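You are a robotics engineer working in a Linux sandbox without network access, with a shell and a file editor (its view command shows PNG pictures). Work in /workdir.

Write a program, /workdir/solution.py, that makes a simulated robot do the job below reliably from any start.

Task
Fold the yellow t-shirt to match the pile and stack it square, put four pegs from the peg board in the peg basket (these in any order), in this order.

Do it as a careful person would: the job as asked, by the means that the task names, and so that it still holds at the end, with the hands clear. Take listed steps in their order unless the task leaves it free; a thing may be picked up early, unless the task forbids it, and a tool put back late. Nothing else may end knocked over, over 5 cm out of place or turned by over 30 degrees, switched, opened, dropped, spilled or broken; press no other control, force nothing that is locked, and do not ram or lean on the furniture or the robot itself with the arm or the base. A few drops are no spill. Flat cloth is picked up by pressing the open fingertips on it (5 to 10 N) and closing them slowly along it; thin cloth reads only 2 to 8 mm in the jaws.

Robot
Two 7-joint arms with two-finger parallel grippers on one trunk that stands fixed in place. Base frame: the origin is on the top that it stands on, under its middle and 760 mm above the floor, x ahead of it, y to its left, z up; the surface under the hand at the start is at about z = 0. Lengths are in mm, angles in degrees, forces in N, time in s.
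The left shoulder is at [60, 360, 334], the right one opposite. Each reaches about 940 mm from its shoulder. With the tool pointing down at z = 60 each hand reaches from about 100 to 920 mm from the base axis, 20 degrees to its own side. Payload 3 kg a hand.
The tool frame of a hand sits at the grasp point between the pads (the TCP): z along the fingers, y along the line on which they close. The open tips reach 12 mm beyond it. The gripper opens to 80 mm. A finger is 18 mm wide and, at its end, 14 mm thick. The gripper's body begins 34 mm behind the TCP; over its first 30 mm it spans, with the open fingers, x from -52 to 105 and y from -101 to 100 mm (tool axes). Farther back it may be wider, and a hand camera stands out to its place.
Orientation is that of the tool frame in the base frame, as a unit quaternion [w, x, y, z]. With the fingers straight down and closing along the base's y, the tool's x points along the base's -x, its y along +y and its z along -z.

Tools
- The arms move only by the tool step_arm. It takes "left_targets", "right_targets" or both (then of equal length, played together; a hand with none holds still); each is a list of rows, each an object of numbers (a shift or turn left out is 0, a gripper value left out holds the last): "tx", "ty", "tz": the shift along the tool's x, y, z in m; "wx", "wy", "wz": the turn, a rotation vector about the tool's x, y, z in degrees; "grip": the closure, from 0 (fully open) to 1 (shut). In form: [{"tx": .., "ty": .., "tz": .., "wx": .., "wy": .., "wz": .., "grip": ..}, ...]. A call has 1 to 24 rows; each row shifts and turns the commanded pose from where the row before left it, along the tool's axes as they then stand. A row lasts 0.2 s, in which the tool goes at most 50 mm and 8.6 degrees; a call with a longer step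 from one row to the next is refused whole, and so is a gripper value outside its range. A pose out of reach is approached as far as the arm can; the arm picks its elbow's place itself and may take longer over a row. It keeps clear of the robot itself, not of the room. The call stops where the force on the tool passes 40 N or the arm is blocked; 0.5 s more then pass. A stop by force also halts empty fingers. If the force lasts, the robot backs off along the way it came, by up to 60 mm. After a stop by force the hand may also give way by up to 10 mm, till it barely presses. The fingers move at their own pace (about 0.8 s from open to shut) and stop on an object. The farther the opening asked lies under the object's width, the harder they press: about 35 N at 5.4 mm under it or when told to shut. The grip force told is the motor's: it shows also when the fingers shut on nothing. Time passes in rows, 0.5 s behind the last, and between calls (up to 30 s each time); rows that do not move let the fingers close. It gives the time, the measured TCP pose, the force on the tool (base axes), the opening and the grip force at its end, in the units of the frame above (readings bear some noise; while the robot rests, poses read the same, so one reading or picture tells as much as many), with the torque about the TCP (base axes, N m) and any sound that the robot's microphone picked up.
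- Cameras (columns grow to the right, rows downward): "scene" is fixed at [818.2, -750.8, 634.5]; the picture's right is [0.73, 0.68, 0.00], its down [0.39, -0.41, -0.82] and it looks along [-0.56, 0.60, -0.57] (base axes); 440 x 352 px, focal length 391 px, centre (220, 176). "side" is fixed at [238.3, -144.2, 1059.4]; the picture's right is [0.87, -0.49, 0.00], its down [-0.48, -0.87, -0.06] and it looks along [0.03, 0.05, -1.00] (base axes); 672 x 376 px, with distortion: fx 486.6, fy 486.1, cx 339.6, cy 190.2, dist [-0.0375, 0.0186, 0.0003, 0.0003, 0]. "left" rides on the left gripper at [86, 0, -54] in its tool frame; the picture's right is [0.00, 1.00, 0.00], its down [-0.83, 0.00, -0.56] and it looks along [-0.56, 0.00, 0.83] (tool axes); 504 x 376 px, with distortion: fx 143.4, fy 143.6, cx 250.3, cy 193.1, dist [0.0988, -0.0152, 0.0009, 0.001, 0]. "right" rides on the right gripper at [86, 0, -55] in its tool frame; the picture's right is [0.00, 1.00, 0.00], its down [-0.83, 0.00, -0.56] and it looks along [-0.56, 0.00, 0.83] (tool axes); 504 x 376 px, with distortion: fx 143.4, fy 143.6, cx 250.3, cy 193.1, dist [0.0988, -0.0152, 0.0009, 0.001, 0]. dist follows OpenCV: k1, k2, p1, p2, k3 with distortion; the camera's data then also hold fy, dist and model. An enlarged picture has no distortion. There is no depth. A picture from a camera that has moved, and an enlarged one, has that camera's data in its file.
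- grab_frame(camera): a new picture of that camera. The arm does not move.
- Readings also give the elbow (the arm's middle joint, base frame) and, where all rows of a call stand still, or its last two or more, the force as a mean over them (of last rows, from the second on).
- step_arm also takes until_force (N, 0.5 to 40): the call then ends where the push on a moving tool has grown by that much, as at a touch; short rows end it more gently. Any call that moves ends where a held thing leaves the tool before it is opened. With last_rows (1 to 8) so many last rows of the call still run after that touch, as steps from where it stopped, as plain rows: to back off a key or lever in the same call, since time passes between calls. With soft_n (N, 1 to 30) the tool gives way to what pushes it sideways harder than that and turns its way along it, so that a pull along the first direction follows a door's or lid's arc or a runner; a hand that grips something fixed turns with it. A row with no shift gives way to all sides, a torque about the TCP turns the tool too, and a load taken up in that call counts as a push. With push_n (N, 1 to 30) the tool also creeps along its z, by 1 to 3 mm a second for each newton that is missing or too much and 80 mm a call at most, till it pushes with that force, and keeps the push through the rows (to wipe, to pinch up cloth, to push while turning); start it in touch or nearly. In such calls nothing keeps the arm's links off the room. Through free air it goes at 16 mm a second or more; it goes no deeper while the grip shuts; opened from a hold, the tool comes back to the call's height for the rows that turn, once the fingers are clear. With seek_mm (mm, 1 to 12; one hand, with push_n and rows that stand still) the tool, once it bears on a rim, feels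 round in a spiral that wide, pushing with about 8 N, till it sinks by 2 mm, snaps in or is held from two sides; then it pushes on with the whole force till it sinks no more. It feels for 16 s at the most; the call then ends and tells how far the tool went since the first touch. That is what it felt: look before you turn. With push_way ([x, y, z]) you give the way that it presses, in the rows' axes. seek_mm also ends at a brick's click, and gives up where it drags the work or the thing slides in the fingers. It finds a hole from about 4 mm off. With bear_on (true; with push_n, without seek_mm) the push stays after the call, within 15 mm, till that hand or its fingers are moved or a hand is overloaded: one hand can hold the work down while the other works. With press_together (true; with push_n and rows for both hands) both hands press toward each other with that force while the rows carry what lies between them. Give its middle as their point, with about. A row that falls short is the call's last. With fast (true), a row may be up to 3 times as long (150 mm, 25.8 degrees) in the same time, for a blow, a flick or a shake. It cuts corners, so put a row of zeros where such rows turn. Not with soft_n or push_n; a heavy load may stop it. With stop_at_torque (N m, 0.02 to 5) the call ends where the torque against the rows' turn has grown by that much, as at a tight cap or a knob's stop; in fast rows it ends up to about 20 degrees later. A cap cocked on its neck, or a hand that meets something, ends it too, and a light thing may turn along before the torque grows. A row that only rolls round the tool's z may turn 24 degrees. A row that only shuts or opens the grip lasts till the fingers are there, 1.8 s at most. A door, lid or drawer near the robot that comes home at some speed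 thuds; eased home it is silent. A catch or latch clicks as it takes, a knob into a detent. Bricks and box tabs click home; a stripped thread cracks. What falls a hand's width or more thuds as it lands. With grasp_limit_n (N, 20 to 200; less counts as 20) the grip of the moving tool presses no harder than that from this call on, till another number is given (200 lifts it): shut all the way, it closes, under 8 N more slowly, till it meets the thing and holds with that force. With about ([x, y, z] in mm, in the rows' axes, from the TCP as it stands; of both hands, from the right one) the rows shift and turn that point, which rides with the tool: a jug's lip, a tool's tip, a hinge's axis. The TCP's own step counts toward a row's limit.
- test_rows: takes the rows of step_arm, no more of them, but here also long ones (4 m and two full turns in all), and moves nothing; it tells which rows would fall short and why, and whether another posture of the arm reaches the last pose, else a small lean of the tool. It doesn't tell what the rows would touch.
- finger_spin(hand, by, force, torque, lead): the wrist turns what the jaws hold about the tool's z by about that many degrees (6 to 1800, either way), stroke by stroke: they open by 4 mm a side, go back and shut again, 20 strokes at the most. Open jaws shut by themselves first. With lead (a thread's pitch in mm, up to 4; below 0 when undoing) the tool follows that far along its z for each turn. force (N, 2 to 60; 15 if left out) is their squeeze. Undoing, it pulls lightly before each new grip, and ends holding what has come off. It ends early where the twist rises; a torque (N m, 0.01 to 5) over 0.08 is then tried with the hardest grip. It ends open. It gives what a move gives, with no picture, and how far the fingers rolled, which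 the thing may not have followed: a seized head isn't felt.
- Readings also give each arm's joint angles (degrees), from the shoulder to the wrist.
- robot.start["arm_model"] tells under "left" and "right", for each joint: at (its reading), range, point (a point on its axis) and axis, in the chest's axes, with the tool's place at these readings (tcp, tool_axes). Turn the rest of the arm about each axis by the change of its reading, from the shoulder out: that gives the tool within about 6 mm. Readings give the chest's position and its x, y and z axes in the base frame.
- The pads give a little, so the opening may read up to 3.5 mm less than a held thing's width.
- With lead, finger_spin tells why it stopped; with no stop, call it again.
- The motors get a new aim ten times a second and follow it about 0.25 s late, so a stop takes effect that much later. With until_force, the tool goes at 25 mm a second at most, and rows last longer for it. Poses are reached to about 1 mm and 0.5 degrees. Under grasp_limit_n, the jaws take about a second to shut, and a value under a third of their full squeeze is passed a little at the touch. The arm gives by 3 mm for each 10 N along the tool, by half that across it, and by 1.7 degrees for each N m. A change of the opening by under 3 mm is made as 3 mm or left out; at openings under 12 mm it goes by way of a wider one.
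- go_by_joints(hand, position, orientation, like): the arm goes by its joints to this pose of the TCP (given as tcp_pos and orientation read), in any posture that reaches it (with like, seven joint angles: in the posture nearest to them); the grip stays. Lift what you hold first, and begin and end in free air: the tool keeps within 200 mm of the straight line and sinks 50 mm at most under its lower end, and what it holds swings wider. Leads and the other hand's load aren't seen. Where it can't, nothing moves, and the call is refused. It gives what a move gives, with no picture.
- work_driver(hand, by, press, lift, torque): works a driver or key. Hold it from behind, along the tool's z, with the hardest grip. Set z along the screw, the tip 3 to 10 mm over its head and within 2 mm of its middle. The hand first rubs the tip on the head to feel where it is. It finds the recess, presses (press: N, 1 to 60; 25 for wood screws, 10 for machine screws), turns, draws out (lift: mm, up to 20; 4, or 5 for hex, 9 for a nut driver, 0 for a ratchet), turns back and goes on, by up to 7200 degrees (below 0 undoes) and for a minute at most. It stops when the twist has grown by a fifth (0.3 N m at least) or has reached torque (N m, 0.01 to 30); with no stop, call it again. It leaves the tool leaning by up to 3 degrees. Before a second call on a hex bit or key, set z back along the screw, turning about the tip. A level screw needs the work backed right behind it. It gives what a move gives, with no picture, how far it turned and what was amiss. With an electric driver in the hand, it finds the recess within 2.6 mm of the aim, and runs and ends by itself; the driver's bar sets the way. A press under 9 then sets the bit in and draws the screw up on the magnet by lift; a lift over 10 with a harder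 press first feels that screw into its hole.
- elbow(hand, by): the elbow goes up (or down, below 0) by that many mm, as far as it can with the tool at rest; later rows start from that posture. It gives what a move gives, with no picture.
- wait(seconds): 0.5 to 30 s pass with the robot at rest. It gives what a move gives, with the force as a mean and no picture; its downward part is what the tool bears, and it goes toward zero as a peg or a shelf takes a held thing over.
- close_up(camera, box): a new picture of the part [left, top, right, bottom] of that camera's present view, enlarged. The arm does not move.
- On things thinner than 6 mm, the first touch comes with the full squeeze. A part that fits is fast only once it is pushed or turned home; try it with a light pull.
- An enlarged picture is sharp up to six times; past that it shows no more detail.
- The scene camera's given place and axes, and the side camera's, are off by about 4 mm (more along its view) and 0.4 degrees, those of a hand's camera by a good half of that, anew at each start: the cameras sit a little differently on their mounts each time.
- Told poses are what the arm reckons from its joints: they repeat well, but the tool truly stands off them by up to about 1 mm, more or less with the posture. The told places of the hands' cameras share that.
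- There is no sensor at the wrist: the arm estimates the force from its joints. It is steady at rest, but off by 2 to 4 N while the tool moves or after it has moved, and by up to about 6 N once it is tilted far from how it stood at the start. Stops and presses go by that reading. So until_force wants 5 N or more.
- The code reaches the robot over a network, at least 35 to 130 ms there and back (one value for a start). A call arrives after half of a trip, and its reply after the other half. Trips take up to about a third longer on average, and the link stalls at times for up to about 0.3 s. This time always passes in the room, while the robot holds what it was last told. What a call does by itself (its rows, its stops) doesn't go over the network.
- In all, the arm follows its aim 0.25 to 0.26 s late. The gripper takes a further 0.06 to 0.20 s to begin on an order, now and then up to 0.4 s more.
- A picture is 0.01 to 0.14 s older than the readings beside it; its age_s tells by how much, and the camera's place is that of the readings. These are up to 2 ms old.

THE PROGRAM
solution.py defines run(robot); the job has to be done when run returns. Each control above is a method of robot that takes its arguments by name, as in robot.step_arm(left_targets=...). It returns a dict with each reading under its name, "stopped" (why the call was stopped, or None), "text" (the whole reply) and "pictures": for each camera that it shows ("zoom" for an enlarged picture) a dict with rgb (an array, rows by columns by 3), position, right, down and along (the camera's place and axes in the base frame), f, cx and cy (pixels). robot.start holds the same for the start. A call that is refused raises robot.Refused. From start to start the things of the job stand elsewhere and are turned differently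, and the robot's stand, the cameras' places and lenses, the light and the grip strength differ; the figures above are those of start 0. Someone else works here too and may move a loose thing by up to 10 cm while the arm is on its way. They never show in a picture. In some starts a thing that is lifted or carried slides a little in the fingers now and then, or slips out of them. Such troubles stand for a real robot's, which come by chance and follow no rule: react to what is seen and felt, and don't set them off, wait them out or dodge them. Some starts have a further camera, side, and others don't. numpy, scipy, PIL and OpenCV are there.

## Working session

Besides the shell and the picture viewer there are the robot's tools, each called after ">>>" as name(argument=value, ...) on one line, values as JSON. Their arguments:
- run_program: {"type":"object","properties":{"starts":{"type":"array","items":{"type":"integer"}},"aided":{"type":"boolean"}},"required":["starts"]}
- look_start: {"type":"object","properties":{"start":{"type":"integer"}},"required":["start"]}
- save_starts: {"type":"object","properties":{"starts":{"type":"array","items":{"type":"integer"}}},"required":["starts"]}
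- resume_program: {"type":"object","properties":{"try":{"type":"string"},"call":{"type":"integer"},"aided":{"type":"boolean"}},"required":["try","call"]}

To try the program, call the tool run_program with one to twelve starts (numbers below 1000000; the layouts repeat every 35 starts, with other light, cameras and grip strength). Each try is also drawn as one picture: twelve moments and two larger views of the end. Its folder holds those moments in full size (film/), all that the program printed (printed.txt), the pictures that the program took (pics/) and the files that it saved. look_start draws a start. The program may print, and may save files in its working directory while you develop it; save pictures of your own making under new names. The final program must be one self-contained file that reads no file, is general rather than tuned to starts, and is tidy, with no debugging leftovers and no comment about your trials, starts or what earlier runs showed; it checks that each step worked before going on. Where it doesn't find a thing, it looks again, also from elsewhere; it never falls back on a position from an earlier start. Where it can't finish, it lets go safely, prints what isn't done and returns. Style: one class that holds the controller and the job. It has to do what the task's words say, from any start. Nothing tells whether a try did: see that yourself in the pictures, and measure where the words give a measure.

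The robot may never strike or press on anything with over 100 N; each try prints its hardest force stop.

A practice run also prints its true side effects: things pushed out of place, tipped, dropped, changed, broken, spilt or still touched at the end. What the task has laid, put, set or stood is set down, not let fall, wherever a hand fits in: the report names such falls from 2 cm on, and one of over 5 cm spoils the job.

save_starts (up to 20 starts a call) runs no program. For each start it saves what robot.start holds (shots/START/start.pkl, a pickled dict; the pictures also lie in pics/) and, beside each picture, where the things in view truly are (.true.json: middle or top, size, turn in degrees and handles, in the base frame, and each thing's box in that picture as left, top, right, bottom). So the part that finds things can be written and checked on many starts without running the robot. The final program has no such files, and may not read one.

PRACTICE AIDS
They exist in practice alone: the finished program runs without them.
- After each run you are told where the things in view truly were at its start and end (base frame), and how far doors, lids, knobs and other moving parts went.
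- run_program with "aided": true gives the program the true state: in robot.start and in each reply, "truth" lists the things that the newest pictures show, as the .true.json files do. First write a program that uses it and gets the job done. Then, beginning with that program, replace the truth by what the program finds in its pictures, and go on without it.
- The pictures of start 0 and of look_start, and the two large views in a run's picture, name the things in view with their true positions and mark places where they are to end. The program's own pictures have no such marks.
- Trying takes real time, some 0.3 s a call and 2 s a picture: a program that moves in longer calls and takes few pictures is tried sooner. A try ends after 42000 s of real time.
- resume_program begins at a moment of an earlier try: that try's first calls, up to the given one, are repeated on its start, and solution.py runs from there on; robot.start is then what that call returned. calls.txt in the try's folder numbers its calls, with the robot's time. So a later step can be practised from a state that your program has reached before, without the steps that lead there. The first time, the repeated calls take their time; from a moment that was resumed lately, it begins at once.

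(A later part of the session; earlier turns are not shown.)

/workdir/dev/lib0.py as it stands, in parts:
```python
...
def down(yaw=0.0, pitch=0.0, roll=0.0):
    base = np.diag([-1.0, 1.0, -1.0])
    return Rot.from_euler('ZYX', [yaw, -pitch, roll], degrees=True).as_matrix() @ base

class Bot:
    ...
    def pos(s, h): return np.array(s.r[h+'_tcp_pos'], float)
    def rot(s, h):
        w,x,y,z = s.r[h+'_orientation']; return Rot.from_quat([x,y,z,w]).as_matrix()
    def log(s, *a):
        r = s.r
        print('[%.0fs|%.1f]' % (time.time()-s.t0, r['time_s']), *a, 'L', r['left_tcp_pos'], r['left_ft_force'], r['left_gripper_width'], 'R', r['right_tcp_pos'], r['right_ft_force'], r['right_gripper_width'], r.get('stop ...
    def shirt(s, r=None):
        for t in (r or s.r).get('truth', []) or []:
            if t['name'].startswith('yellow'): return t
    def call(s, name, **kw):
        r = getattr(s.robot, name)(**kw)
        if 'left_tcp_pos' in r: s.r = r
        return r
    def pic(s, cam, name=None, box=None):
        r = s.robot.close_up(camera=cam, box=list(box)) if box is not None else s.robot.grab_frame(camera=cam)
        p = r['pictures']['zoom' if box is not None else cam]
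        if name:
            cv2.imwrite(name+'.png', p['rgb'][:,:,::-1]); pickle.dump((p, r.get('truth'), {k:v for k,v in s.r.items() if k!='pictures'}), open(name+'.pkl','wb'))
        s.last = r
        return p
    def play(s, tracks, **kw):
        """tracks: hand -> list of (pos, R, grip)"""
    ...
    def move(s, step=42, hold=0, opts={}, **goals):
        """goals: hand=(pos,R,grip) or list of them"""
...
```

```bash
cd /workdir/runs/004_start0; ls -R . | head -60; cat calls.txt | cut -c1-200; head -c 2500 printed.txt | tail -c 1500; grep -n '^\[' printed.txt | cut -c1-300
```

```text
.:
calls.txt
film
film.png
hang_right.pkl
hang_right.png
hang_right_z.pkl
hang_right_z.png
hang_scene.pkl
hang_scene.png
pics
pile.pkl
pile.png
pile_z.pkl
pile_z.png
printed.txt
shirt_z.pkl
shirt_z.png
solution.py

./film:
00_0s.png
01_0s.png
02_5s.png
03_5s.png
04_11s.png
05_11s.png
06_14s.png
07_14s.png
08_23s.png
09_23s.png
10_23s.png
11_23s.png

./pics:
000_left.json
000_left.png
000_right.json
000_right.png
000_scene.json
000_scene.png
000_side.json
000_side.png
002_left.json
002_left.png
003_zoom.json
003_zoom.png
006_zoom.json
006_zoom.png
011_scene.json
011_scene.png
013_right.json
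013_right.png
014_zoom.json
014_zoom.png
1 2.6 s step_arm
2 2.6 s grab_frame
3 2.7 s close_up
4 5.2 s step_arm
5 5.3 s close_up
6 7.8 s step_arm
7 10.9 s step_arm
8 14.3 s step_arm
9 14.3 s grab_frame
10 17.7 s step_arm
11 17.8 s grab_frame
12 17.8 s close_up
13 23.4 s wait
16.0], 'yaw': 81.0, 'tilt': 0, 'foot_top_z': [10.0, 26.0]}, {'name': 'peg basket', 'centre': [488.0, -311.0, 25.0], 'size': [150.0, 130.0, 50.0], 'yaw': 89.0, 'tilt': 0, 'foot_top_z': [0.0, 50.0]}, {'name': 'peg board', 'centre': [297.0, -245.0, 5.0], 'size': [140.0, 180.0, 10.0], 'yaw': 86.0, 'tilt': 0, 'foot_top_z': [0.0, 10.0]}]
[7s|2.6] moved L [379.1, 299.6, 299.2] [-0.1, -0.3, -0.1] 80.1 R [299.6, -299.9, 400.7] [0.4, 0.4, -0.2] 80.1 None
time_s: 2.6
left_tcp_pos: [379.1, 299.6, 299.2]
left_orientation: [-0.256, -0.002, 0.967, -0.001]
left_ft_force: [-0.1, -0.3, -0.1]
left_wrist_torque: [-0.02, -0.21, -0.28]
left_gripper_width: 80.1
left_grip_force: 0.1
left_joint angles: [10.8, -17.9, -2.5, 140.6, 3.6, 86.7, 7.7]
left_elbow: [42.0, 367.0, 660.1]
right_tcp_pos: [299.6, -299.9, 400.7]
right_orientation: [0.001, -0.001, 1.0, -0.001]
right_ft_force: [0.4, 0.4, -0.2]
right_wrist_torque: [-0.05, -0.04, 0.04]
right_gripper_width: 80.1
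right_grip_force: 0.1
right_joint angles: [-6.0, -61.9, 13.9, 155.2, 12.1, 85.9, -0.4]
right_elbow: [-178.3, -315.1, 553.1]
left joints allow a turn about the tool's z of: [280.0, -110.0]
right joints allow a turn about the tool's z of: [130.0, -280.0]
chest position: [0.1, -0.2, 334.0]
chest axes: [[1.0, 0.0001, 0.0], [-0.0001, 1.0, 0.0], [0.0, 0.0, 1.0]] []
[9s|2.6] pic L [379.1, 299.6, 299.2] [-0.1, -0.3, -0.1] 80.1 R [299.6, -299.9, 400.7] [0.4, 0.4, -0.2] 80.1 None
[10s|2.6] zoom (376, 504, 3) {'position': array([331.6, 299.2, 388. ]), 'rig1:[0s|0.0] start L [665.5, 6.5, 302.9] [0.0, 0.0, 0.0] 80.1 R [389.2, -472.0, 351.2] [0.0, 0.0, 0.0] 80.1 None
3:[7s|2.6] moved L [379.1, 299.6, 299.2] [-0.1, -0.3, -0.1] 80.1 R [299.6, -299.9, 400.7] [0.4, 0.4, -0.2] 80.1 None
25:[9s|2.6] pic L [379.1, 299.6, 299.2] [-0.1, -0.3, -0.1] 80.1 R [299.6, -299.9, 400.7] [0.4, 0.4, -0.2] 80.1 None
26:[10s|2.6] zoom (376, 504, 3) {'position': array([331.6, 299.2, 388. ]), 'right': array([-2.6e-03,  1.0e+00, -6.0e-04]), 'down': array([0.9971, 0.0027, 0.0771]), 'along': array([ 7.710e-02, -5.000e-04, -9.971e-01]), 'f': 281.3, 'cx': 252.8, 'cy': 193.8, 'age_s': 0.038} L [379.1, 299.6, 299.2] [-0.
28:[14s|5.2] over L [336.5, 53.6, 300.3] [0.0, 0.2, -1.5] 80.1 R [299.7, -300.2, 400.0] [0.1, 0.8, -0.3] 80.1 None
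29:[31s|7.8] down L [336.1, 53.4, 50.3] [1.1, 1.3, 3.9] 80.1 R [299.7, -300.4, 400.0] [-0.1, 1.1, -0.2] 80.1 None
30:[103s|10.9] shut L [336.3, 52.2, 50.6] [1.1, 0.6, 3.2] 9.1 R [299.7, -300.2, 400.0] [-0.1, 1.0, -0.1] 80.1 None
31:[192s|14.3] lift L [334.4, 53.2, 599.5] [1.1, 0.9, 0.5] 9.1 R [299.7, -300.2, 400.1] [-0.7, 0.9, -0.4] 80.1 None
33:[281s|17.7] look L [334.5, 53.1, 599.2] [1.0, 1.1, 1.2] 9.1 R [336.6, -330.1, 329.8] [1.5, -1.0, 0.5] 80.1 None
35:[412s|23.4] wait L [334.4, 53.1, 599.0] [1.3, 1.1, 0.9] 9.1 R [336.5, -330.3, 329.8] [1.1, -1.0, -0.5] 80.1 None
```

View /workdir/runs/004_start0/film.png

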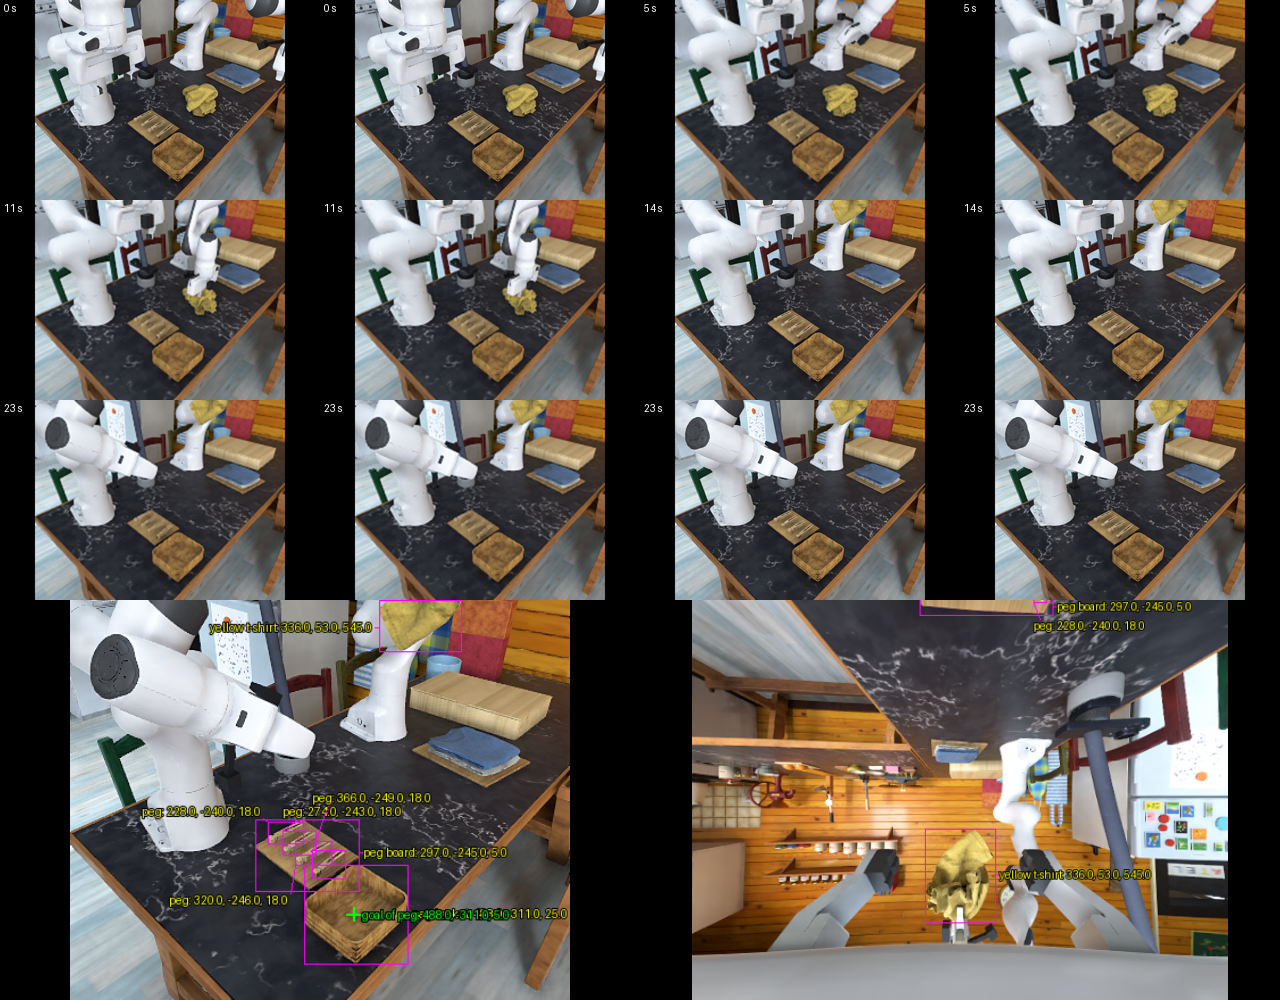

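```bash
cd /workdir; cat > mo.py <<'E'
import sys,cv2,numpy as np,os
# usage: mo.py out ncols [scale] files...
out=sys.argv[1]; n=int(sys.argv[2]); fs=sys.argv[3:]
sc=1.0
try: sc=float(fs[0]); fs=fs[1:]
except: pass
ims=[]
for f in fs:
    im=cv2.imread(f)
    if im is None: continue
    if sc!=1: im=cv2.resize(im,None,fx=sc,fy=sc,interpolation=cv2.INTER_AREA if sc<1 else cv2.INTER_CUBIC)
    cv2.putText(im,os.path.basename(f)[:-4],(4,14),0,0.5,(0,255,0),1); ims.append(im)
h=max(i.shape[0] for i in ims); w=max(i.shape[1] for i in ims)
ims=[cv2.copyMakeBorder(i,0,h-i.shape[0],0,w-i.shape[1],0) for i in ims]
while len(ims)%n: ims.append(np.zeros_like(ims[0]))
cv2.imwrite(out,np.vstack([np.hstack(ims[i:i+n]) for i in range(0,len(ims),n)]))
E
cd runs/004_start0; python3 ../../mo.py ../../tmp/a.png 2 1.5 pile.png pile_z.png shirt_z.png hang_right_z.png
```

```text
(no output)
```

View /workdir/tmp/a.png

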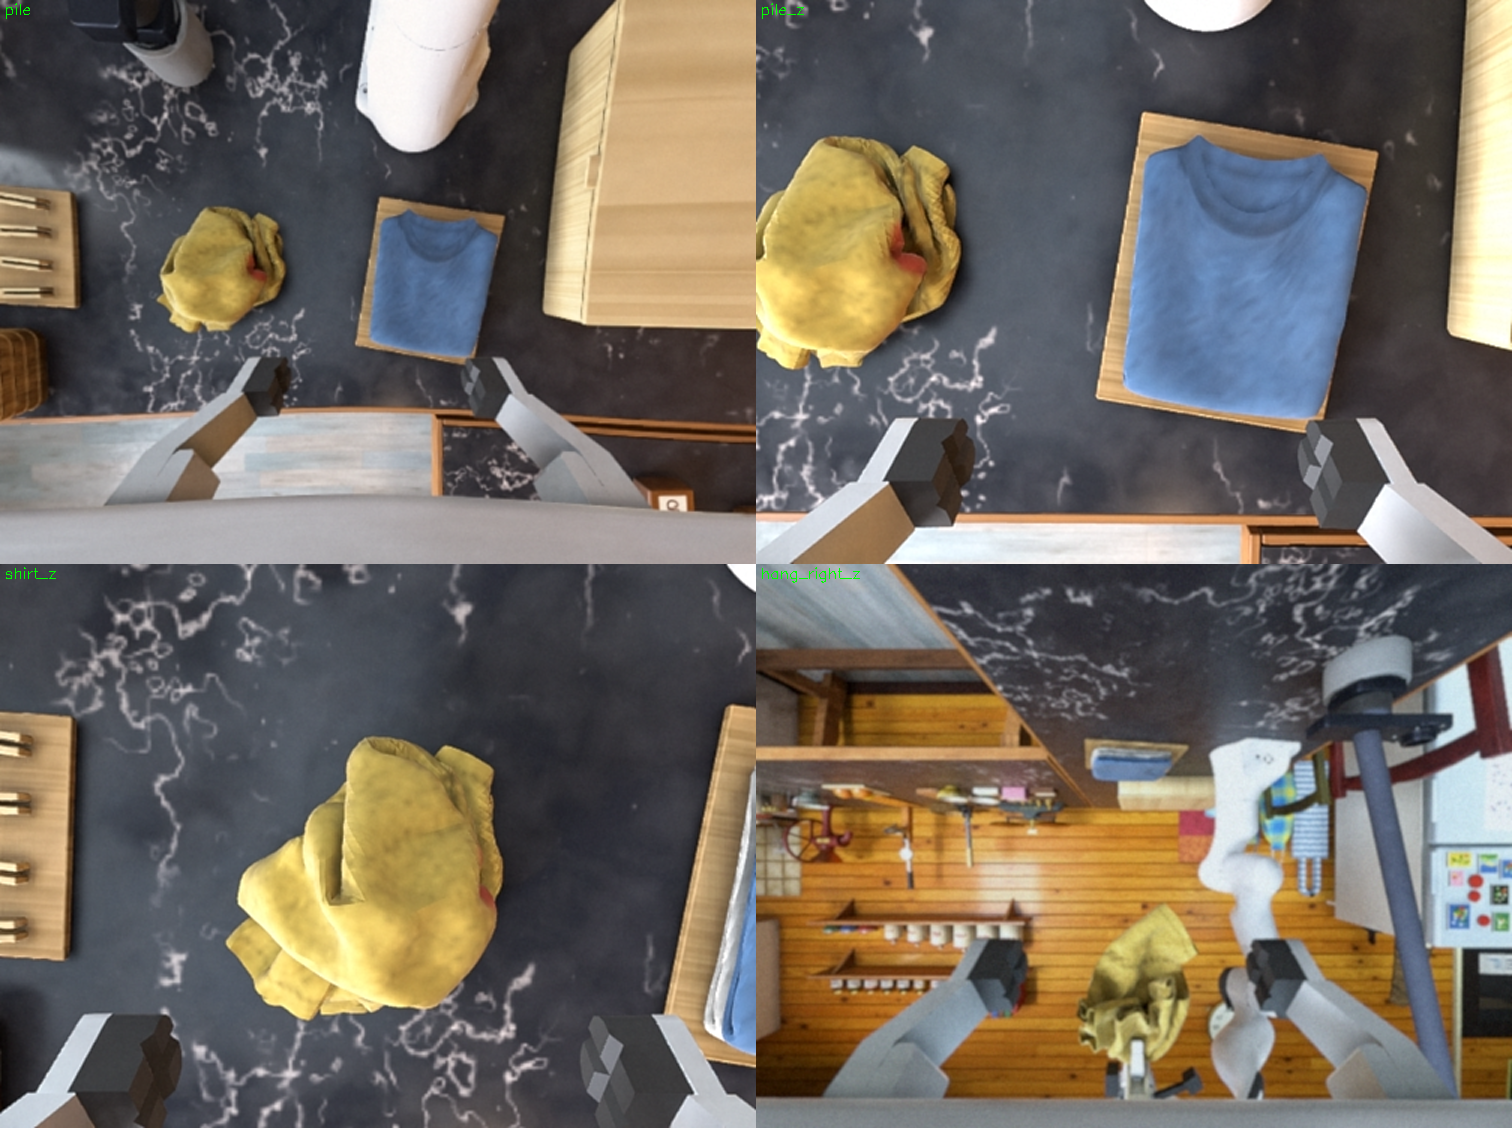

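```bash
cd /workdir; cat > dev/e2.py <<'E'
def yaw_for(v, lo=-90):
    """yaw whose closing axis lies along v"""
    a = np.degrees(np.arctan2(v[1], v[0])) - 90
    return (a - lo) % 180 + lo
def run(robot):
    b = Bot(robot); b.log('start')
    t = b.shirt(); c = np.array(t['centre']); p = np.array(t['own_corners'][2])
    u = (c-p)[:2]; u /= np.linalg.norm(u)
    radial = p[1] < c[1]
    g = p[:2] + u*(18 if radial else 18)
    yaw = yaw_for(u if radial else [-u[1], u[0]])
    h, o, sy = ('right','left',-1)
    print('grasp', g, yaw, radial)
    b.move(**{h:([*g,170], down(yaw),0.5), o:([380,330,330], down(0,0))})
    b.pic(h,'a0_above',[150,90,350,290])
    b.move(**{h:([*g,18], None)}); b.log('down')
    R=b.rot(h); P=b.pos(h)
    rows=[dict(grip=0.5)]*3+[dict(grip=x) for x in (0.6,0.7,0.8,0.9,1.0)]
    r=b.call('step_arm', **{h+'_targets':rows}, push_n=7); b.log('pinch'); print(r['text'])
    b.pic(h,'a1_pinch')
    F=dict(fast=True)
    b.move(step=80, opts=F, **{h:[([*g,300],None),([350,0,660],down(0))], o:([350,400,400], down(-90,45))}); b.log('lift')
    b.pic(o,'a2_hang',[110,30,390,340]); print(b.shirt(b.last))
    P=b.pos(h); R=b.rot(h)
    b.play({h:[(P+[0,0,dz],R,None) for dz in (-140,0,-140,0,0,0)]}, fast=True); b.log('shake')
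    b.pic(o,'a3_shaken',[110,30,390,340]); print(b.shirt(b.last))
E
cat dev/lib0.py dev/e2.py > solution.py
```

```text
(no output)
```

>>> run_program(starts=[0,1,4,6], aided=true)

```text
start 0: the program ran to its end; ended at 17 s after 9 calls; force stops 0; side effects: child tee is still touched; picture: runs/005_start0/film.png
truly, at the start (base frame, mm): yellow t-shirt middle [336.0, 53.0, 30.0], its own corners (two of the hem, then the upper outer ends) [[265.0, 45.0, 2.0], [320.0, 51.0, 1.0], [372.0, -49.0, 1.0], [276.0, 128.0, 1.0]], the middle of its top edge [423.0, 26.0, 4.0], 20% lying open; peg middle [274.0, -243.0, 18.0], turned 88.0 degrees; peg basket top [488.0, -311.0, 5.0], turned 89.0 degrees; peg middle [320.0, -246.0, 18.0], turned 83.0 degrees; peg middle [366.0, -249.0, 18.0], turned 90.0 degrees; peg middle [228.0, -240.0, 18.0], turned 81.0 degrees; peg basket middle [488.0, -311.0, 25.0], turned 89.0 degrees; peg board middle [297.0, -245.0, 5.0], turned 86.0 degrees
truly, at the end (base frame, mm): yellow t-shirt middle [338.0, 7.0, 385.0], its own corners (two of the hem, then the upper outer ends) [[303.0, -35.0, 487.0], [323.0, -34.0, 528.0], [416.0, -60.0, 282.0], [253.0, 50.0, 265.0]], the middle of its top edge [377.0, 36.0, 205.0], 15% lying open; peg middle [274.0, -243.0, 18.0], turned 88.0 degrees; peg basket top [488.0, -311.0, 5.0], turned 89.0 degrees; peg middle [320.0, -246.0, 18.0], turned 83.0 degrees; peg middle [366.0, -249.0, 18.0], turned 90.0 degrees; peg middle [228.0, -240.0, 18.0], turned 81.0 degrees; folded blue t-shirt middle [347.0, 385.0, 41.0], turned 81.0 degrees; folded white t-shirt middle [347.0, 396.0, 20.0], turned 80.0 degrees; linen board middle [347.0, 387.0, 5.0], turned 81.0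 degrees
[0s|0.0] start L [665.5, 6.5, 302.9] [0.0, 0.0, 0.0] 80.1 R [389.2, -472.0, 351.2] [0.0, 0.0, 0.0] 80.1 None
grasp [366.00923788 -32.026174  ] 19.440034828176195 True
[23s|5.2] down L [379.7, 329.8, 330.7] [-0.8, 0.4, 1.4] 80.1 R [366.5, -32.0, 19.9] [-0.8, -0.8, 7.3] 39.9 None
[105s|8.5] pinch L [379.7, 329.7, 330.7] [-0.7, 0.3, 1.4] 80.1 R [366.0, -31.3, 19.2] [-0.6, 0.2, 6.3] 2.1 None
time_s: 8.5
left_tcp_pos: [379.7, 329.7, 330.7]
left_orientation: [0.0, 0.0, 1.0, 0.0]
left_ft_force: [-0.7, 0.3, 1.4]
left_mean force: [-0.77, 0.28, 1.36]
left_wrist_torque: [0.03, -0.14, -0.19]
left_gripper_width: 80.1
left_grip_force: 0.1
left_joint angles: [11.5, -42.2, -5.6, 156.8, -4.2, 65.3, 9.1]
left_elbow: [-86.9, 398.0, 622.9]
right_tcp_pos: [366.0, -31.3, 19.2]
right_orientation: [-0.001, -0.17, 0.985, 0.003]
right_ft_force: [-0.6, 0.2, 6.3]
right_mean force: [-0.76, 0.21, 6.62]
right_wrist_torque: [0.13, -0.08, -0.02]
right_gripper_width: 2.1
right_grip_force: 35.3
right_joint angles: [18.6, 27.4, 21.3, 142.1, -38.2, 15.1, 55.4]
right_elbow: [252.9, -262.9, 578.9]
right joints allow a turn about the tool's z of: [140.0, -280.0]
chest position: [0.1, -0.2, 334.0]
chest axes: [[1.0, 0.0, 0.0001], [0.0, 1.0, 0.0], [-0.0001, 0.0, 1.0]]
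[191s|13.8] lift L [350.0, 400.9, 399.4] [-0.7, 2.1, 2.3] 80.1 R [348.3, 4.1, 658.2] [0.1, 0.3, -0.3] 2.1 None
{'name': 'yellow t-shirt', 'centre': [338.0, -2.0, 388.0], 'corners': [[255.0, 59.0, 276.0], [313.0, -103.0, 383.0], [419.0, -94.0, 297.0], [368.0, 78.0, 261.0]], 'top_z': 661.0, 'own_corners': [[298.0, -51.0, 497.0], [318.0, -38.0, 530.0], [396.0, -95.0, 289.0], [266.0, 61.0, 268.0]], 'lies_open': 0.16, 'neck': [386.0, 2.0, 208.0]}
[231s|16.4] shake L [350.1, 400.8, 399.3] [-0.5, 1.3, 1.5] 80.1 R [347.3, 3.8, 658.2] [-0.2, -0.1, 0.2] 2.1 None
{'name': 'yellow t-shirt', 'centre': [338.0, 7.0, 385.0], 'corners': [[243.0, 42.0, 273.0], [323.0, -87.0, 375.0], [438.0, -55.0, 290.0], [345.0, 97.0, 261.0]], 'top_z': 659.0, 'own_corners': [[303.0, -35.0, 487.0], [323.0, -35.0, 528.0], [415.0, -60.0, 282.0], [253.0, 48.0, 265.0]], 'lies_open': 0.15, 'neck': [377.0, 35.0, 205.0]}

start 1: the program ran to its end; ended at 18 s after 9 calls; force stops 0; side effects: child tee is still touched; picture: runs/005_start1/film.png
truly, at the start (base frame, mm): yellow t-shirt middle [368.0, -72.0, 30.0], its own corners (two of the hem, then the upper outer ends) [[439.0, -65.0, 2.0], [384.0, -71.0, 1.0], [332.0, 29.0, 1.0], [428.0, -148.0, 1.0]], the middle of its top edge [281.0, -46.0, 4.0], 20% lying open; peg middle [328.0, -394.0, 18.0], turned 97.0 degrees; peg basket top [540.0, -424.0, 5.0], turned 80.0 degrees; peg middle [374.0, -390.0, 18.0], turned 92.0 degrees; peg middle [419.0, -386.0, 18.0], turned 99.0 degrees; peg middle [282.0, -398.0, 18.0], turned 90.0 degrees; peg board middle [351.0, -392.0, 5.0], turned 95.0 degrees; peg basket middle [540.0, -424.0, 25.0], turned 80.0 degrees
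truly, at the end (base frame, mm): yellow t-shirt middle [383.0, -4.0, 500.0], its own corners (two of the hem, then the upper outer ends) [[330.0, 41.0, 488.0], [363.0, 25.0, 546.0], [340.0, 1.0, 642.0], [441.0, 31.0, 267.0]], the middle of its top edge [351.0, 28.0, 433.0], 12% lying open; peg middle [328.0, -394.0, 18.0], turned 97.0 degrees; peg basket top [540.0, -424.0, 5.0], turned 80.0 degrees; peg middle [374.0, -390.0, 18.0], turned 92.0 degrees; peg middle [419.0, -386.0, 18.0], turned 99.0 degrees; peg middle [282.0, -398.0, 18.0], turned 90.0 degrees; folded blue t-shirt middle [394.0, 300.0, 41.0], turned 105.0 degrees; folded white t-shirt middle [390.0, 300.0, 20.0], turned 104.0 degrees; wooden tea box lid middle [250.0, 614.0, 71.0], turned to -0.0 degrees (shut 0.0, open 105.0); linen board middle [393.0, 303.0, 5.0], turned 104.0 degrees
truly, parts that move: wooden tea box lid turns from 0 (shut) to 105 (open) degrees: -0 at the start, -0 to -0 on the way, -0 at the end
[0s|0.0] start L [556.0, -65.9, 300.2] [0.0, 0.0, 0.0] 80.0 R [397.8, -412.3, 283.2] [0.0, 0.0, 0.0] 80.0 None
grasp [338.04341948  12.0448509 ] -70.38212059188172 False
[39s|6.5] down L [381.3, 330.1, 330.6] [0.2, -1.1, -1.1] 80.0 R [337.5, 12.0, 17.8] [0.0, -0.6, 2.7] 40.0 None
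[105s|9.7] pinch L [381.3, 330.1, 330.6] [0.4, -1.1, -1.4] 80.0 R [338.3, 12.5, 16.8] [-0.3, -0.2, 7.0] 4.8 None
time_s: 9.7
left_tcp_pos: [381.3, 330.1, 330.6]
left_orientation: [0.0, -0.001, 1.0, 0.0]
left_ft_force: [0.4, -1.1, -1.4]
left_mean force: [0.3, -1.11, -1.18]
left_wrist_torque: [-0.05, 0.1, -0.01]
left_gripper_width: 80.0
left_grip_force: 0.1
left_joint angles: [18.4, -42.5, -12.0, 156.5, -8.9, 65.7, 13.2]
left_elbow: [-81.1, 424.9, 622.0]
right_tcp_pos: [338.3, 12.5, 16.8]
right_orientation: [0.001, 0.577, 0.816, 0.003]
right_ft_force: [-0.3, -0.2, 7.0]
right_mean force: [-0.48, -0.4, 6.35]
right_wrist_torque: [0.25, -0.08, 0.07]
right_gripper_width: 4.8
right_grip_force: 33.2
right_joint angles: [-61.2, -50.1, 124.2, 134.5, 76.6, 40.5, 73.6]
right_elbow: [-11.0, -88.9, 500.9]
right joints allow a turn about the tool's z of: [10.0, -310.0]
chest position: [0.1, -0.2, 333.9]
chest axes: [[1.0, 0.0, 0.0001], [0.0, 1.0, 0.0], [-0.0001, 0.0, 1.0]]
[211s|15.2] lift L [349.8, 399.6, 399.8] [1.4, -1.3, -0.2] 80.0 R [353.8, 1.5, 658.4] [0.4, 1.1, -0.9] 4.2 None
{'name': 'yellow t-shirt', 'centre': [388.0, -2.0, 507.0], 'corners': [[311.0, 45.0, 507.0], [350.0, -71.0, 554.0], [438.0, -50.0, 461.0], [448.0, 68.0, 360.0]], 'top_z': 661.0, 'own_corners': [[318.0, 37.0, 503.0], [359.0, 21.0, 550.0], [340.0, 1.0, 642.0], [452.0, 31.0, 276.0]], 'lies_open': 0.12, 'neck': [339.0, 18.0, 439.0]}
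[262s|17.9] shake L [350.1, 399.7, 399.7] [1.3, -1.0, -0.3] 80.0 R [353.8, 1.6, 658.2] [0.2, 1.3, -0.2] 4.0 None
{'name': 'yellow t-shirt', 'centre': [384.0, -4.0, 500.0], 'corners': [[333.0, -60.0, 543.0], [422.0, -62.0, 461.0], [449.0, 60.0, 355.0], [383.0, 99.0, 486.0]], 'top_z': 658.0, 'own_corners': [[330.0, 41.0, 488.0], [363.0, 25.0, 546.0], [340.0, 1.0, 642.0], [443.0, 30.0, 267.0]], 'lies_open': 0.12, 'neck': [352.0, 28.0, 433.0]}

start 4: the program ran to its end; ended at 16 s after 9 calls; force stops 0; side effects: child tee is still touched; picture: runs/005_start4/film.png
truly, at the start (base frame, mm): yellow t-shirt middle [326.0, 6.0, 30.0], its own corners (two of the hem, then the upper outer ends) [[342.0, 43.0, 1.0], [345.0, -9.0, 1.0], [346.0, -107.0, 1.0], [267.0, 46.0, 1.0]], the middle of its top edge [340.0, -13.0, 46.0], 20% lying open; peg middle [271.0, -302.0, 18.0], turned 84.0 degrees; peg basket top [490.0, -370.0, 5.0], turned 84.0 degrees; peg middle [317.0, -309.0, 18.0], turned 79.0 degrees; peg middle [204.0, -263.0, 17.0], turned 175.0 degrees; peg middle [362.0, -316.0, 18.0], turned 86.0 degrees; peg basket middle [490.0, -370.0, 25.0], turned 84.0 degrees; peg board middle [294.0, -306.0, 5.0], turned 82.0 degrees; folded blue t-shirt middle [370.0, 366.0, 41.0], turned 104.0 degrees; folded white t-shirt middle [366.0, 364.0, 20.0], turned 103.0 degrees
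truly, at the end (base frame, mm): yellow t-shirt middle [368.0, 11.0, 409.0], its own corners (two of the hem, then the upper outer ends) [[331.0, 23.0, 175.0], [359.0, -46.0, 313.0], [380.0, -14.0, 621.0], [399.0, 42.0, 245.0]], the middle of its top edge [326.0, 55.0, 480.0], 8% lying open; peg middle [271.0, -302.0, 18.0], turned 84.0 degrees; peg basket top [490.0, -370.0, 5.0], turned 84.0 degrees; peg middle [317.0, -309.0, 18.0], turned 79.0 degrees; peg middle [204.0, -263.0, 17.0], turned 175.0 degrees; peg middle [362.0, -316.0, 18.0], turned 86.0 degrees; folded blue t-shirt middle [370.0, 366.0, 41.0], turned 104.0 degrees; folded white t-shirt middle [366.0, 364.0, 20.0], turned 103.0 degrees; linen board middle [369.0, 368.0, 5.0], turned 103.0 degrees; wooden tea box lid middle [200.0, 664.0, 71.0], turned to -0.0 degrees (shut 0.0, open 105.0)
truly, parts that move: wooden tea box lid turns from 0 (shut) to 105 (open) degrees: -0 at the start, -0 to -0 on the way, -0 at the end
[0s|0.0] start L [555.4, 68.8, 292.7] [0.0, 0.0, 0.0] 80.0 R [400.0, -387.0, 340.9] [0.0, 0.0, 0.0] 80.0 None
grasp [342.86291633 -89.27547727] 10.036902453963506 True
[20s|4.6] down L [379.8, 329.8, 329.1] [-0.8, -1.1, 0.5] 80.0 R [343.5, -89.0, 20.0] [0.6, -0.3, 5.6] 39.9 None
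[111s|8.3] pinch L [379.8, 329.7, 329.2] [-0.7, -1.3, 0.6] 80.0 R [343.8, -88.5, 20.0] [1.0, 0.8, 7.6] 3.5 None
time_s: 8.3
left_tcp_pos: [379.8, 329.7, 329.2]
left_orientation: [0.0, 0.0, 1.0, 0.0]
left_ft_force: [-0.7, -1.3, 0.6]
left_mean force: [-0.77, -1.26, 0.58]
left_wrist_torque: [0.22, -0.04, -0.07]
left_gripper_width: 80.0
left_grip_force: 0.2
left_joint angles: [12.2, -42.1, -6.2, 156.9, -4.6, 65.1, 9.5]
left_elbow: [-86.1, 400.9, 622.9]
right_tcp_pos: [343.8, -88.5, 20.0]
right_orientation: [0.003, -0.089, 0.996, 0.004]
right_ft_force: [1.0, 0.8, 7.6]
right_mean force: [1.0, 0.55, 6.89]
right_wrist_torque: [0.19, 0.12, -0.01]
right_gripper_width: 3.5
right_grip_force: 32.3
right_joint angles: [25.1, 21.5, 11.0, 152.8, -33.9, 6.8, 58.9]
right_elbow: [226.0, -264.9, 597.9]
right joints allow a turn about the tool's z of: [130.0, -290.0]
chest position: [0.0, -0.0, 334.0]
chest axes: [[1.0, 0.0, 0.0001], [0.0, 1.0, 0.0], [-0.0001, 0.0, 1.0]]
[206s|13.6] lift L [350.8, 400.2, 400.3] [0.7, -1.9, -1.8] 80.0 R [353.7, 5.3, 656.9] [0.7, -1.0, -0.8] 3.4 None
{'name': 'yellow t-shirt', 'centre': [370.0, 5.0, 410.0], 'corners': [[301.0, 49.0, 428.0], [340.0, -81.0, 317.0], [395.0, -54.0, 240.0], [424.0, 58.0, 262.0]], 'top_z': 662.0, 'own_corners': [[333.0, -8.0, 184.0], [360.0, -66.0, 318.0], [379.0, -16.0, 623.0], [397.0, 47.0, 247.0]], 'lies_open': 0.1, 'neck': [320.0, 43.0, 480.0]}
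[252s|16.3] shake L [350.8, 400.1, 400.3] [1.4, -0.4, -0.6] 80.0 R [353.1, 4.6, 657.1] [1.1, -1.3, 0.0] 3.3 None
{'name': 'yellow t-shirt', 'centre': [368.0, 11.0, 409.0], 'corners': [[300.0, -14.0, 287.0], [364.0, -58.0, 323.0], [427.0, 47.0, 260.0], [308.0, 66.0, 429.0]], 'top_z': 662.0, 'own_corners': [[331.0, 24.0, 175.0], [359.0, -46.0, 313.0], [380.0, -14.0, 621.0], [399.0, 42.0, 245.0]], 'lies_open': 0.08, 'neck': [326.0, 55.0, 480.0]}

start 6: the program ran to its end; ended at 24 s after 10 calls; force stops 0; side effects: child tee is still touched; picture: runs/005_start6/film.png
truly, at the start (base frame, mm): yellow t-shirt middle [378.0, -75.0, 30.0], its own corners (two of the hem, then the upper outer ends) [[362.0, -113.0, 1.0], [359.0, -61.0, 1.0], [358.0, 37.0, 1.0], [437.0, -116.0, 1.0]], the middle of its top edge [364.0, -57.0, 46.0], 20% lying open; peg middle [380.0, -388.0, 18.0], turned 88.0 degrees; peg basket top [535.0, -385.0, 5.0], turned 92.0 degrees; peg middle [335.0, -389.0, 18.0], turned 93.0 degrees; peg middle [426.0, -387.0, 18.0], turned 95.0 degrees; peg middle [264.0, -371.0, 18.0], turned -44.0 degrees; peg basket middle [535.0, -385.0, 25.0], turned 92.0 degrees; peg board middle [357.0, -389.0, 5.0], turned 91.0 degrees; folded blue t-shirt middle [432.0, 319.0, 41.0], turned 108.0 degrees; folded white t-shirt middle [428.0, 321.0, 20.0], turned 107.0 degrees; linen board middle [431.0, 322.0, 5.0], turned 108.0 degrees
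truly, at the end (base frame, mm): yellow t-shirt middle [367.0, 4.0, 413.0], its own corners (two of the hem, then the upper outer ends) [[370.0, -4.0, 189.0], [316.0, 30.0, 337.0], [330.0, 24.0, 644.0], [408.0, -17.0, 234.0]], the middle of its top edge [321.0, -54.0, 465.0], 10% lying open; peg middle [380.0, -388.0, 18.0], turned 88.0 degrees; peg basket top [535.0, -385.0, 5.0], turned 92.0 degrees; peg middle [335.0, -389.0, 18.0], turned 93.0 degrees; peg middle [426.0, -387.0, 18.0], turned 95.0 degrees; peg middle [264.0, -371.0, 18.0], turned -44.0 degrees; folded blue t-shirt middle [432.0, 319.0, 41.0], turned 108.0 degrees; folded white t-shirt middle [428.0, 321.0, 20.0], turned 107.0 degrees; wooden tea box lid middle [250.0, 614.0, 71.0], turned to -0.0 degrees (shut 0.0, open 105.0); linen board middle [431.0, 322.0, 5.0], turned 108.0 degrees
truly, parts that move: wooden tea box lid turns from 0 (shut) to 105 (open) degrees: -0 at the start, -0 to -0 on the way, -0 at the end
[0s|0.0] start L [535.4, 43.8, 343.0] [0.0, 0.0, 0.0] 79.9 R [477.0, -472.8, 282.6] [0.0, 0.0, 0.0] 79.9 None
grasp [361.16423149  19.28030364] -79.87532834460218 False
[27s|6.3] down L [381.2, 329.5, 330.3] [-3.2, -0.6, 1.6] 79.9 R [360.7, 19.5, 19.7] [0.2, -0.1, 4.3] 39.7 None
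[186s|14.2] pinch L [381.1, 329.5, 330.3] [-3.2, -0.5, 1.6] 79.9 R [360.4, 19.9, 19.6] [-0.9, -0.2, 7.0] 6.8 None
time_s: 14.2
left_tcp_pos: [381.1, 329.5, 330.3]
left_orientation: [0.0, -0.001, 1.0, 0.0]
left_ft_force: [-3.2, -0.5, 1.6]
left_mean force: [-3.16, -0.54, 1.62]
left_wrist_torque: [0.16, -0.39, 0.08]
left_gripper_width: 79.9
left_grip_force: 0.0
left_joint angles: [15.8, -42.2, -9.6, 156.6, -7.0, 65.4, 11.7]
left_elbow: [-82.0, 414.0, 623.0]
right_tcp_pos: [360.4, 19.9, 19.6]
right_orientation: [-0.001, 0.643, 0.766, -0.001]
right_ft_force: [-0.9, -0.2, 7.0]
right_mean force: [-0.89, -0.31, 7.03]
right_wrist_torque: [-0.07, 0.04, 0.09]
right_gripper_width: 6.8
right_grip_force: 4.3
right_joint angles: [-64.4, -51.4, 123.9, 131.2, 74.3, 42.5, 83.5]
right_elbow: [2.9, -82.1, 495.1]
right joints allow a turn about the tool's z of: [10.0, -320.0]
chest position: [-0.0, -0.1, 333.9]
chest axes: [[1.0, 0.0, 0.0001], [0.0, 1.0, 0.0], [-0.0001, 0.0, 1.0]]
[308s|21.2] lift L [349.7, 400.0, 400.6] [-2.4, 0.4, 0.8] 79.9 R [349.9, -0.1, 660.2] [0.5, 0.4, -1.2] 5.9 None
{'name': 'yellow t-shirt', 'centre': [367.0, 2.0, 417.0], 'corners': [[336.0, -80.0, 528.0], [349.0, -93.0, 425.0], [431.0, 56.0, 274.0], [337.0, 78.0, 283.0]], 'top_z': 662.0, 'own_corners': [[363.0, -13.0, 197.0], [303.0, 33.0, 344.0], [329.0, 22.0, 644.0], [410.0, -14.0, 240.0]], 'lies_open': 0.11, 'neck': [340.0, -70.0, 473.0]}
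[347s|24.0] shake L [350.0, 400.4, 400.3] [-2.7, -0.4, 1.9] 79.9 R [350.0, -0.4, 660.6] [0.0, 0.1, -0.6] 5.7 None
{'name': 'yellow t-shirt', 'centre': [367.0, 4.0, 413.0], 'corners': [[314.0, -65.0, 520.0], [380.0, -54.0, 327.0], [442.0, 50.0, 270.0], [346.0, 80.0, 278.0]], 'top_z': 662.0, 'own_corners': [[371.0, -5.0, 189.0], [316.0, 30.0, 336.0], [330.0, 24.0, 644.0], [408.0, -18.0, 234.0]], 'lies_open': 0.1, 'neck': [320.0, -53.0, 465.0]}
```

```bash
cd /workdir; ls -la runs; for d in runs/00[5-9]*; do echo $d; stat -c '%y %n' $d/a*.png; grep -E '^\[|^grasp' $d/printed.txt | cut -c1-200; done
```

```text
total 32
drwxr-xr-x 8 agent agent 4096 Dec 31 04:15 .
drwxr-xr-x 8 agent agent 4096 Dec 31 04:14 ..
drwxr-xr-x 3 agent agent 4096 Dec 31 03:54 002_start1
drwxr-xr-x 4 agent agent 4096 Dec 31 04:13 004_start0
drwxr-xr-x 4 agent agent 4096 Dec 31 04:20 005_start0
drwxr-xr-x 4 agent agent 4096 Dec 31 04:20 005_start1
drwxr-xr-x 4 agent agent 4096 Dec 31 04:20 005_start4
drwxr-xr-x 4 agent agent 4096 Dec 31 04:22 005_start6
runs/005_start0
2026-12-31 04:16:01.784807308 +0000 runs/005_start0/a0_above.png
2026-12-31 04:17:41.372802835 +0000 runs/005_start0/a1_pinch.png
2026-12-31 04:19:08.452798924 +0000 runs/005_start0/a2_hang.png
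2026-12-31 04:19:46.336797223 +0000 runs/005_start0/a3_shaken.png
[0s|0.0] start L [665.5, 6.5, 302.9] [0.0, 0.0, 0.0] 80.1 R [389.2, -472.0, 351.2] [0.0, 0.0, 0.0] 80.1 None
grasp [366.00923788 -32.026174  ] 19.440034828176195 True
[23s|5.2] down L [379.7, 329.8, 330.7] [-0.8, 0.4, 1.4] 80.1 R [366.5, -32.0, 19.9] [-0.8, -0.8, 7.3] 39.9 None
[105s|8.5] pinch L [379.7, 329.7, 330.7] [-0.7, 0.3, 1.4] 80.1 R [366.0, -31.3, 19.2] [-0.6, 0.2, 6.3] 2.1 None
[191s|13.8] lift L [350.0, 400.9, 399.4] [-0.7, 2.1, 2.3] 80.1 R [348.3, 4.1, 658.2] [0.1, 0.3, -0.3] 2.1 None
[231s|16.4] shake L [350.1, 400.8, 399.3] [-0.5, 1.3, 1.5] 80.1 R [347.3, 3.8, 658.2] [-0.2, -0.1, 0.2] 2.1 None
runs/005_start1
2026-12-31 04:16:00.960807345 +0000 runs/005_start1/a0_above.png
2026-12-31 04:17:37.952802989 +0000 runs/005_start1/a1_pinch.png
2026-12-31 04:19:25.432798162 +0000 runs/005_start1/a2_hang.png
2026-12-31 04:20:14.684795950 +0000 runs/005_start1/a3_shaken.png
[0s|0.0] start L [556.0, -65.9, 300.2] [0.0, 0.0, 0.0] 80.0 R [397.8, -412.3, 283.2] [0.0, 0.0, 0.0] 80.0 None
grasp [338.04341948  12.0448509 ] -70.38212059188172 False
[39s|6.5] down L [381.3, 330.1, 330.6] [0.2, -1.1, -1.1] 80.0 R [337.5, 12.0, 17.8] [0.0, -0.6, 2.7] 40.0 None
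[105s|9.7] pinch L [381.3, 330.1, 330.6] [0.4, -1.1, -1.4] 80.0 R [338.3, 12.5, 16.8] [-0.3, -0.2, 7.0] 4.8 None
[211s|15.2] lift L [349.8, 399.6, 399.8] [1.4, -1.3, -0.2] 80.0 R [353.8, 1.5, 658.4] [0.4, 1.1, -0.9] 4.2 None
[262s|17.9] shake L [350.1, 399.7, 399.7] [1.3, -1.0, -0.3] 80.0 R [353.8, 1.6, 658.2] [0.2, 1.3, -0.2] 4.0 None
runs/005_start4
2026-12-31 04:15:56.164807560 +0000 runs/005_start4/a0_above.png
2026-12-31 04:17:40.468802876 +0000 runs/005_start4/a1_pinch.png
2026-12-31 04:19:16.892798545 +0000 runs/005_start4/a2_hang.png
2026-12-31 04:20:01.308796551 +0000 runs/005_start4/a3_shaken.png
[0s|0.0] start L [555.4, 68.8, 292.7] [0.0, 0.0, 0.0] 80.0 R [400.0, -387.0, 340.9] [0.0, 0.0, 0.0] 80.0 None
grasp [342.86291633 -89.27547727] 10.036902453963506 True
[20s|4.6] down L [379.8, 329.8, 329.1] [-0.8, -1.1, 0.5] 80.0 R [343.5, -89.0, 20.0] [0.6, -0.3, 5.6] 39.9 None
[111s|8.3] pinch L [379.8, 329.7, 329.2] [-0.7, -1.3, 0.6] 80.0 R [343.8, -88.5, 20.0] [1.0, 0.8, 7.6] 3.5 None
[206s|13.6] lift L [350.8, 400.2, 400.3] [0.7, -1.9, -1.8] 80.0 R [353.7, 5.3, 656.9] [0.7, -1.0, -0.8] 3.4 None
[252s|16.3] shake L [350.8, 400.1, 400.3] [1.4, -0.4, -0.6] 80.0 R [353.1, 4.6, 657.1] [1.1, -1.3, 0.0] 3.3 None
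runs/005_start6
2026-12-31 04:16:04.672807178 +0000 runs/005_start6/a0_above.png
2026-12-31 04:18:59.524799325 +0000 runs/005_start6/a1_pinch.png
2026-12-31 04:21:01.572793844 +0000 runs/005_start6/a2_hang.png
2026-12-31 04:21:39.392792146 +0000 runs/005_start6/a3_shaken.png
[0s|0.0] start L [535.4, 43.8, 343.0] [0.0, 0.0, 0.0] 79.9 R [477.0, -472.8, 282.6] [0.0, 0.0, 0.0] 79.9 None
grasp [361.16423149  19.28030364] -79.87532834460218 False
[27s|6.3] down L [381.2, 329.5, 330.3] [-3.2, -0.6, 1.6] 79.9 R [360.7, 19.5, 19.7] [0.2, -0.1, 4.3] 39.7 None
[186s|14.2] pinch L [381.1, 329.5, 330.3] [-3.2, -0.5, 1.6] 79.9 R [360.4, 19.9, 19.6] [-0.9, -0.2, 7.0] 6.8 None
[308s|21.2] lift L [349.7, 400.0, 400.6] [-2.4, 0.4, 0.8] 79.9 R [349.9, -0.1, 660.2] [0.5, 0.4, -1.2] 5.9 None
[347s|24.0] shake L [350.0, 400.4, 400.3] [-2.7, -0.4, 1.9] 79.9 R [350.0, -0.4, 660.6] [0.0, 0.1, -0.6] 5.7 None
```

```bash
cd /workdir; python3 - <<'E'
import cv2,numpy as np
rows=[]
for s in (0,1,4,6):
    ims=[cv2.imread(f'runs/005_start{s}/{n}.png') for n in ('a0_above','a1_pinch','a2_hang','a3_shaken')]
    ims=[cv2.resize(i,(450,336)) for i in ims]
    ims[2]=ims[2][::-1,::-1]; ims[3]=ims[3][::-1,::-1]
    rows.append(np.hstack(ims))
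cv2.imwrite('tmp/a.png',np.vstack(rows))
E
```

```text
(no output)
```

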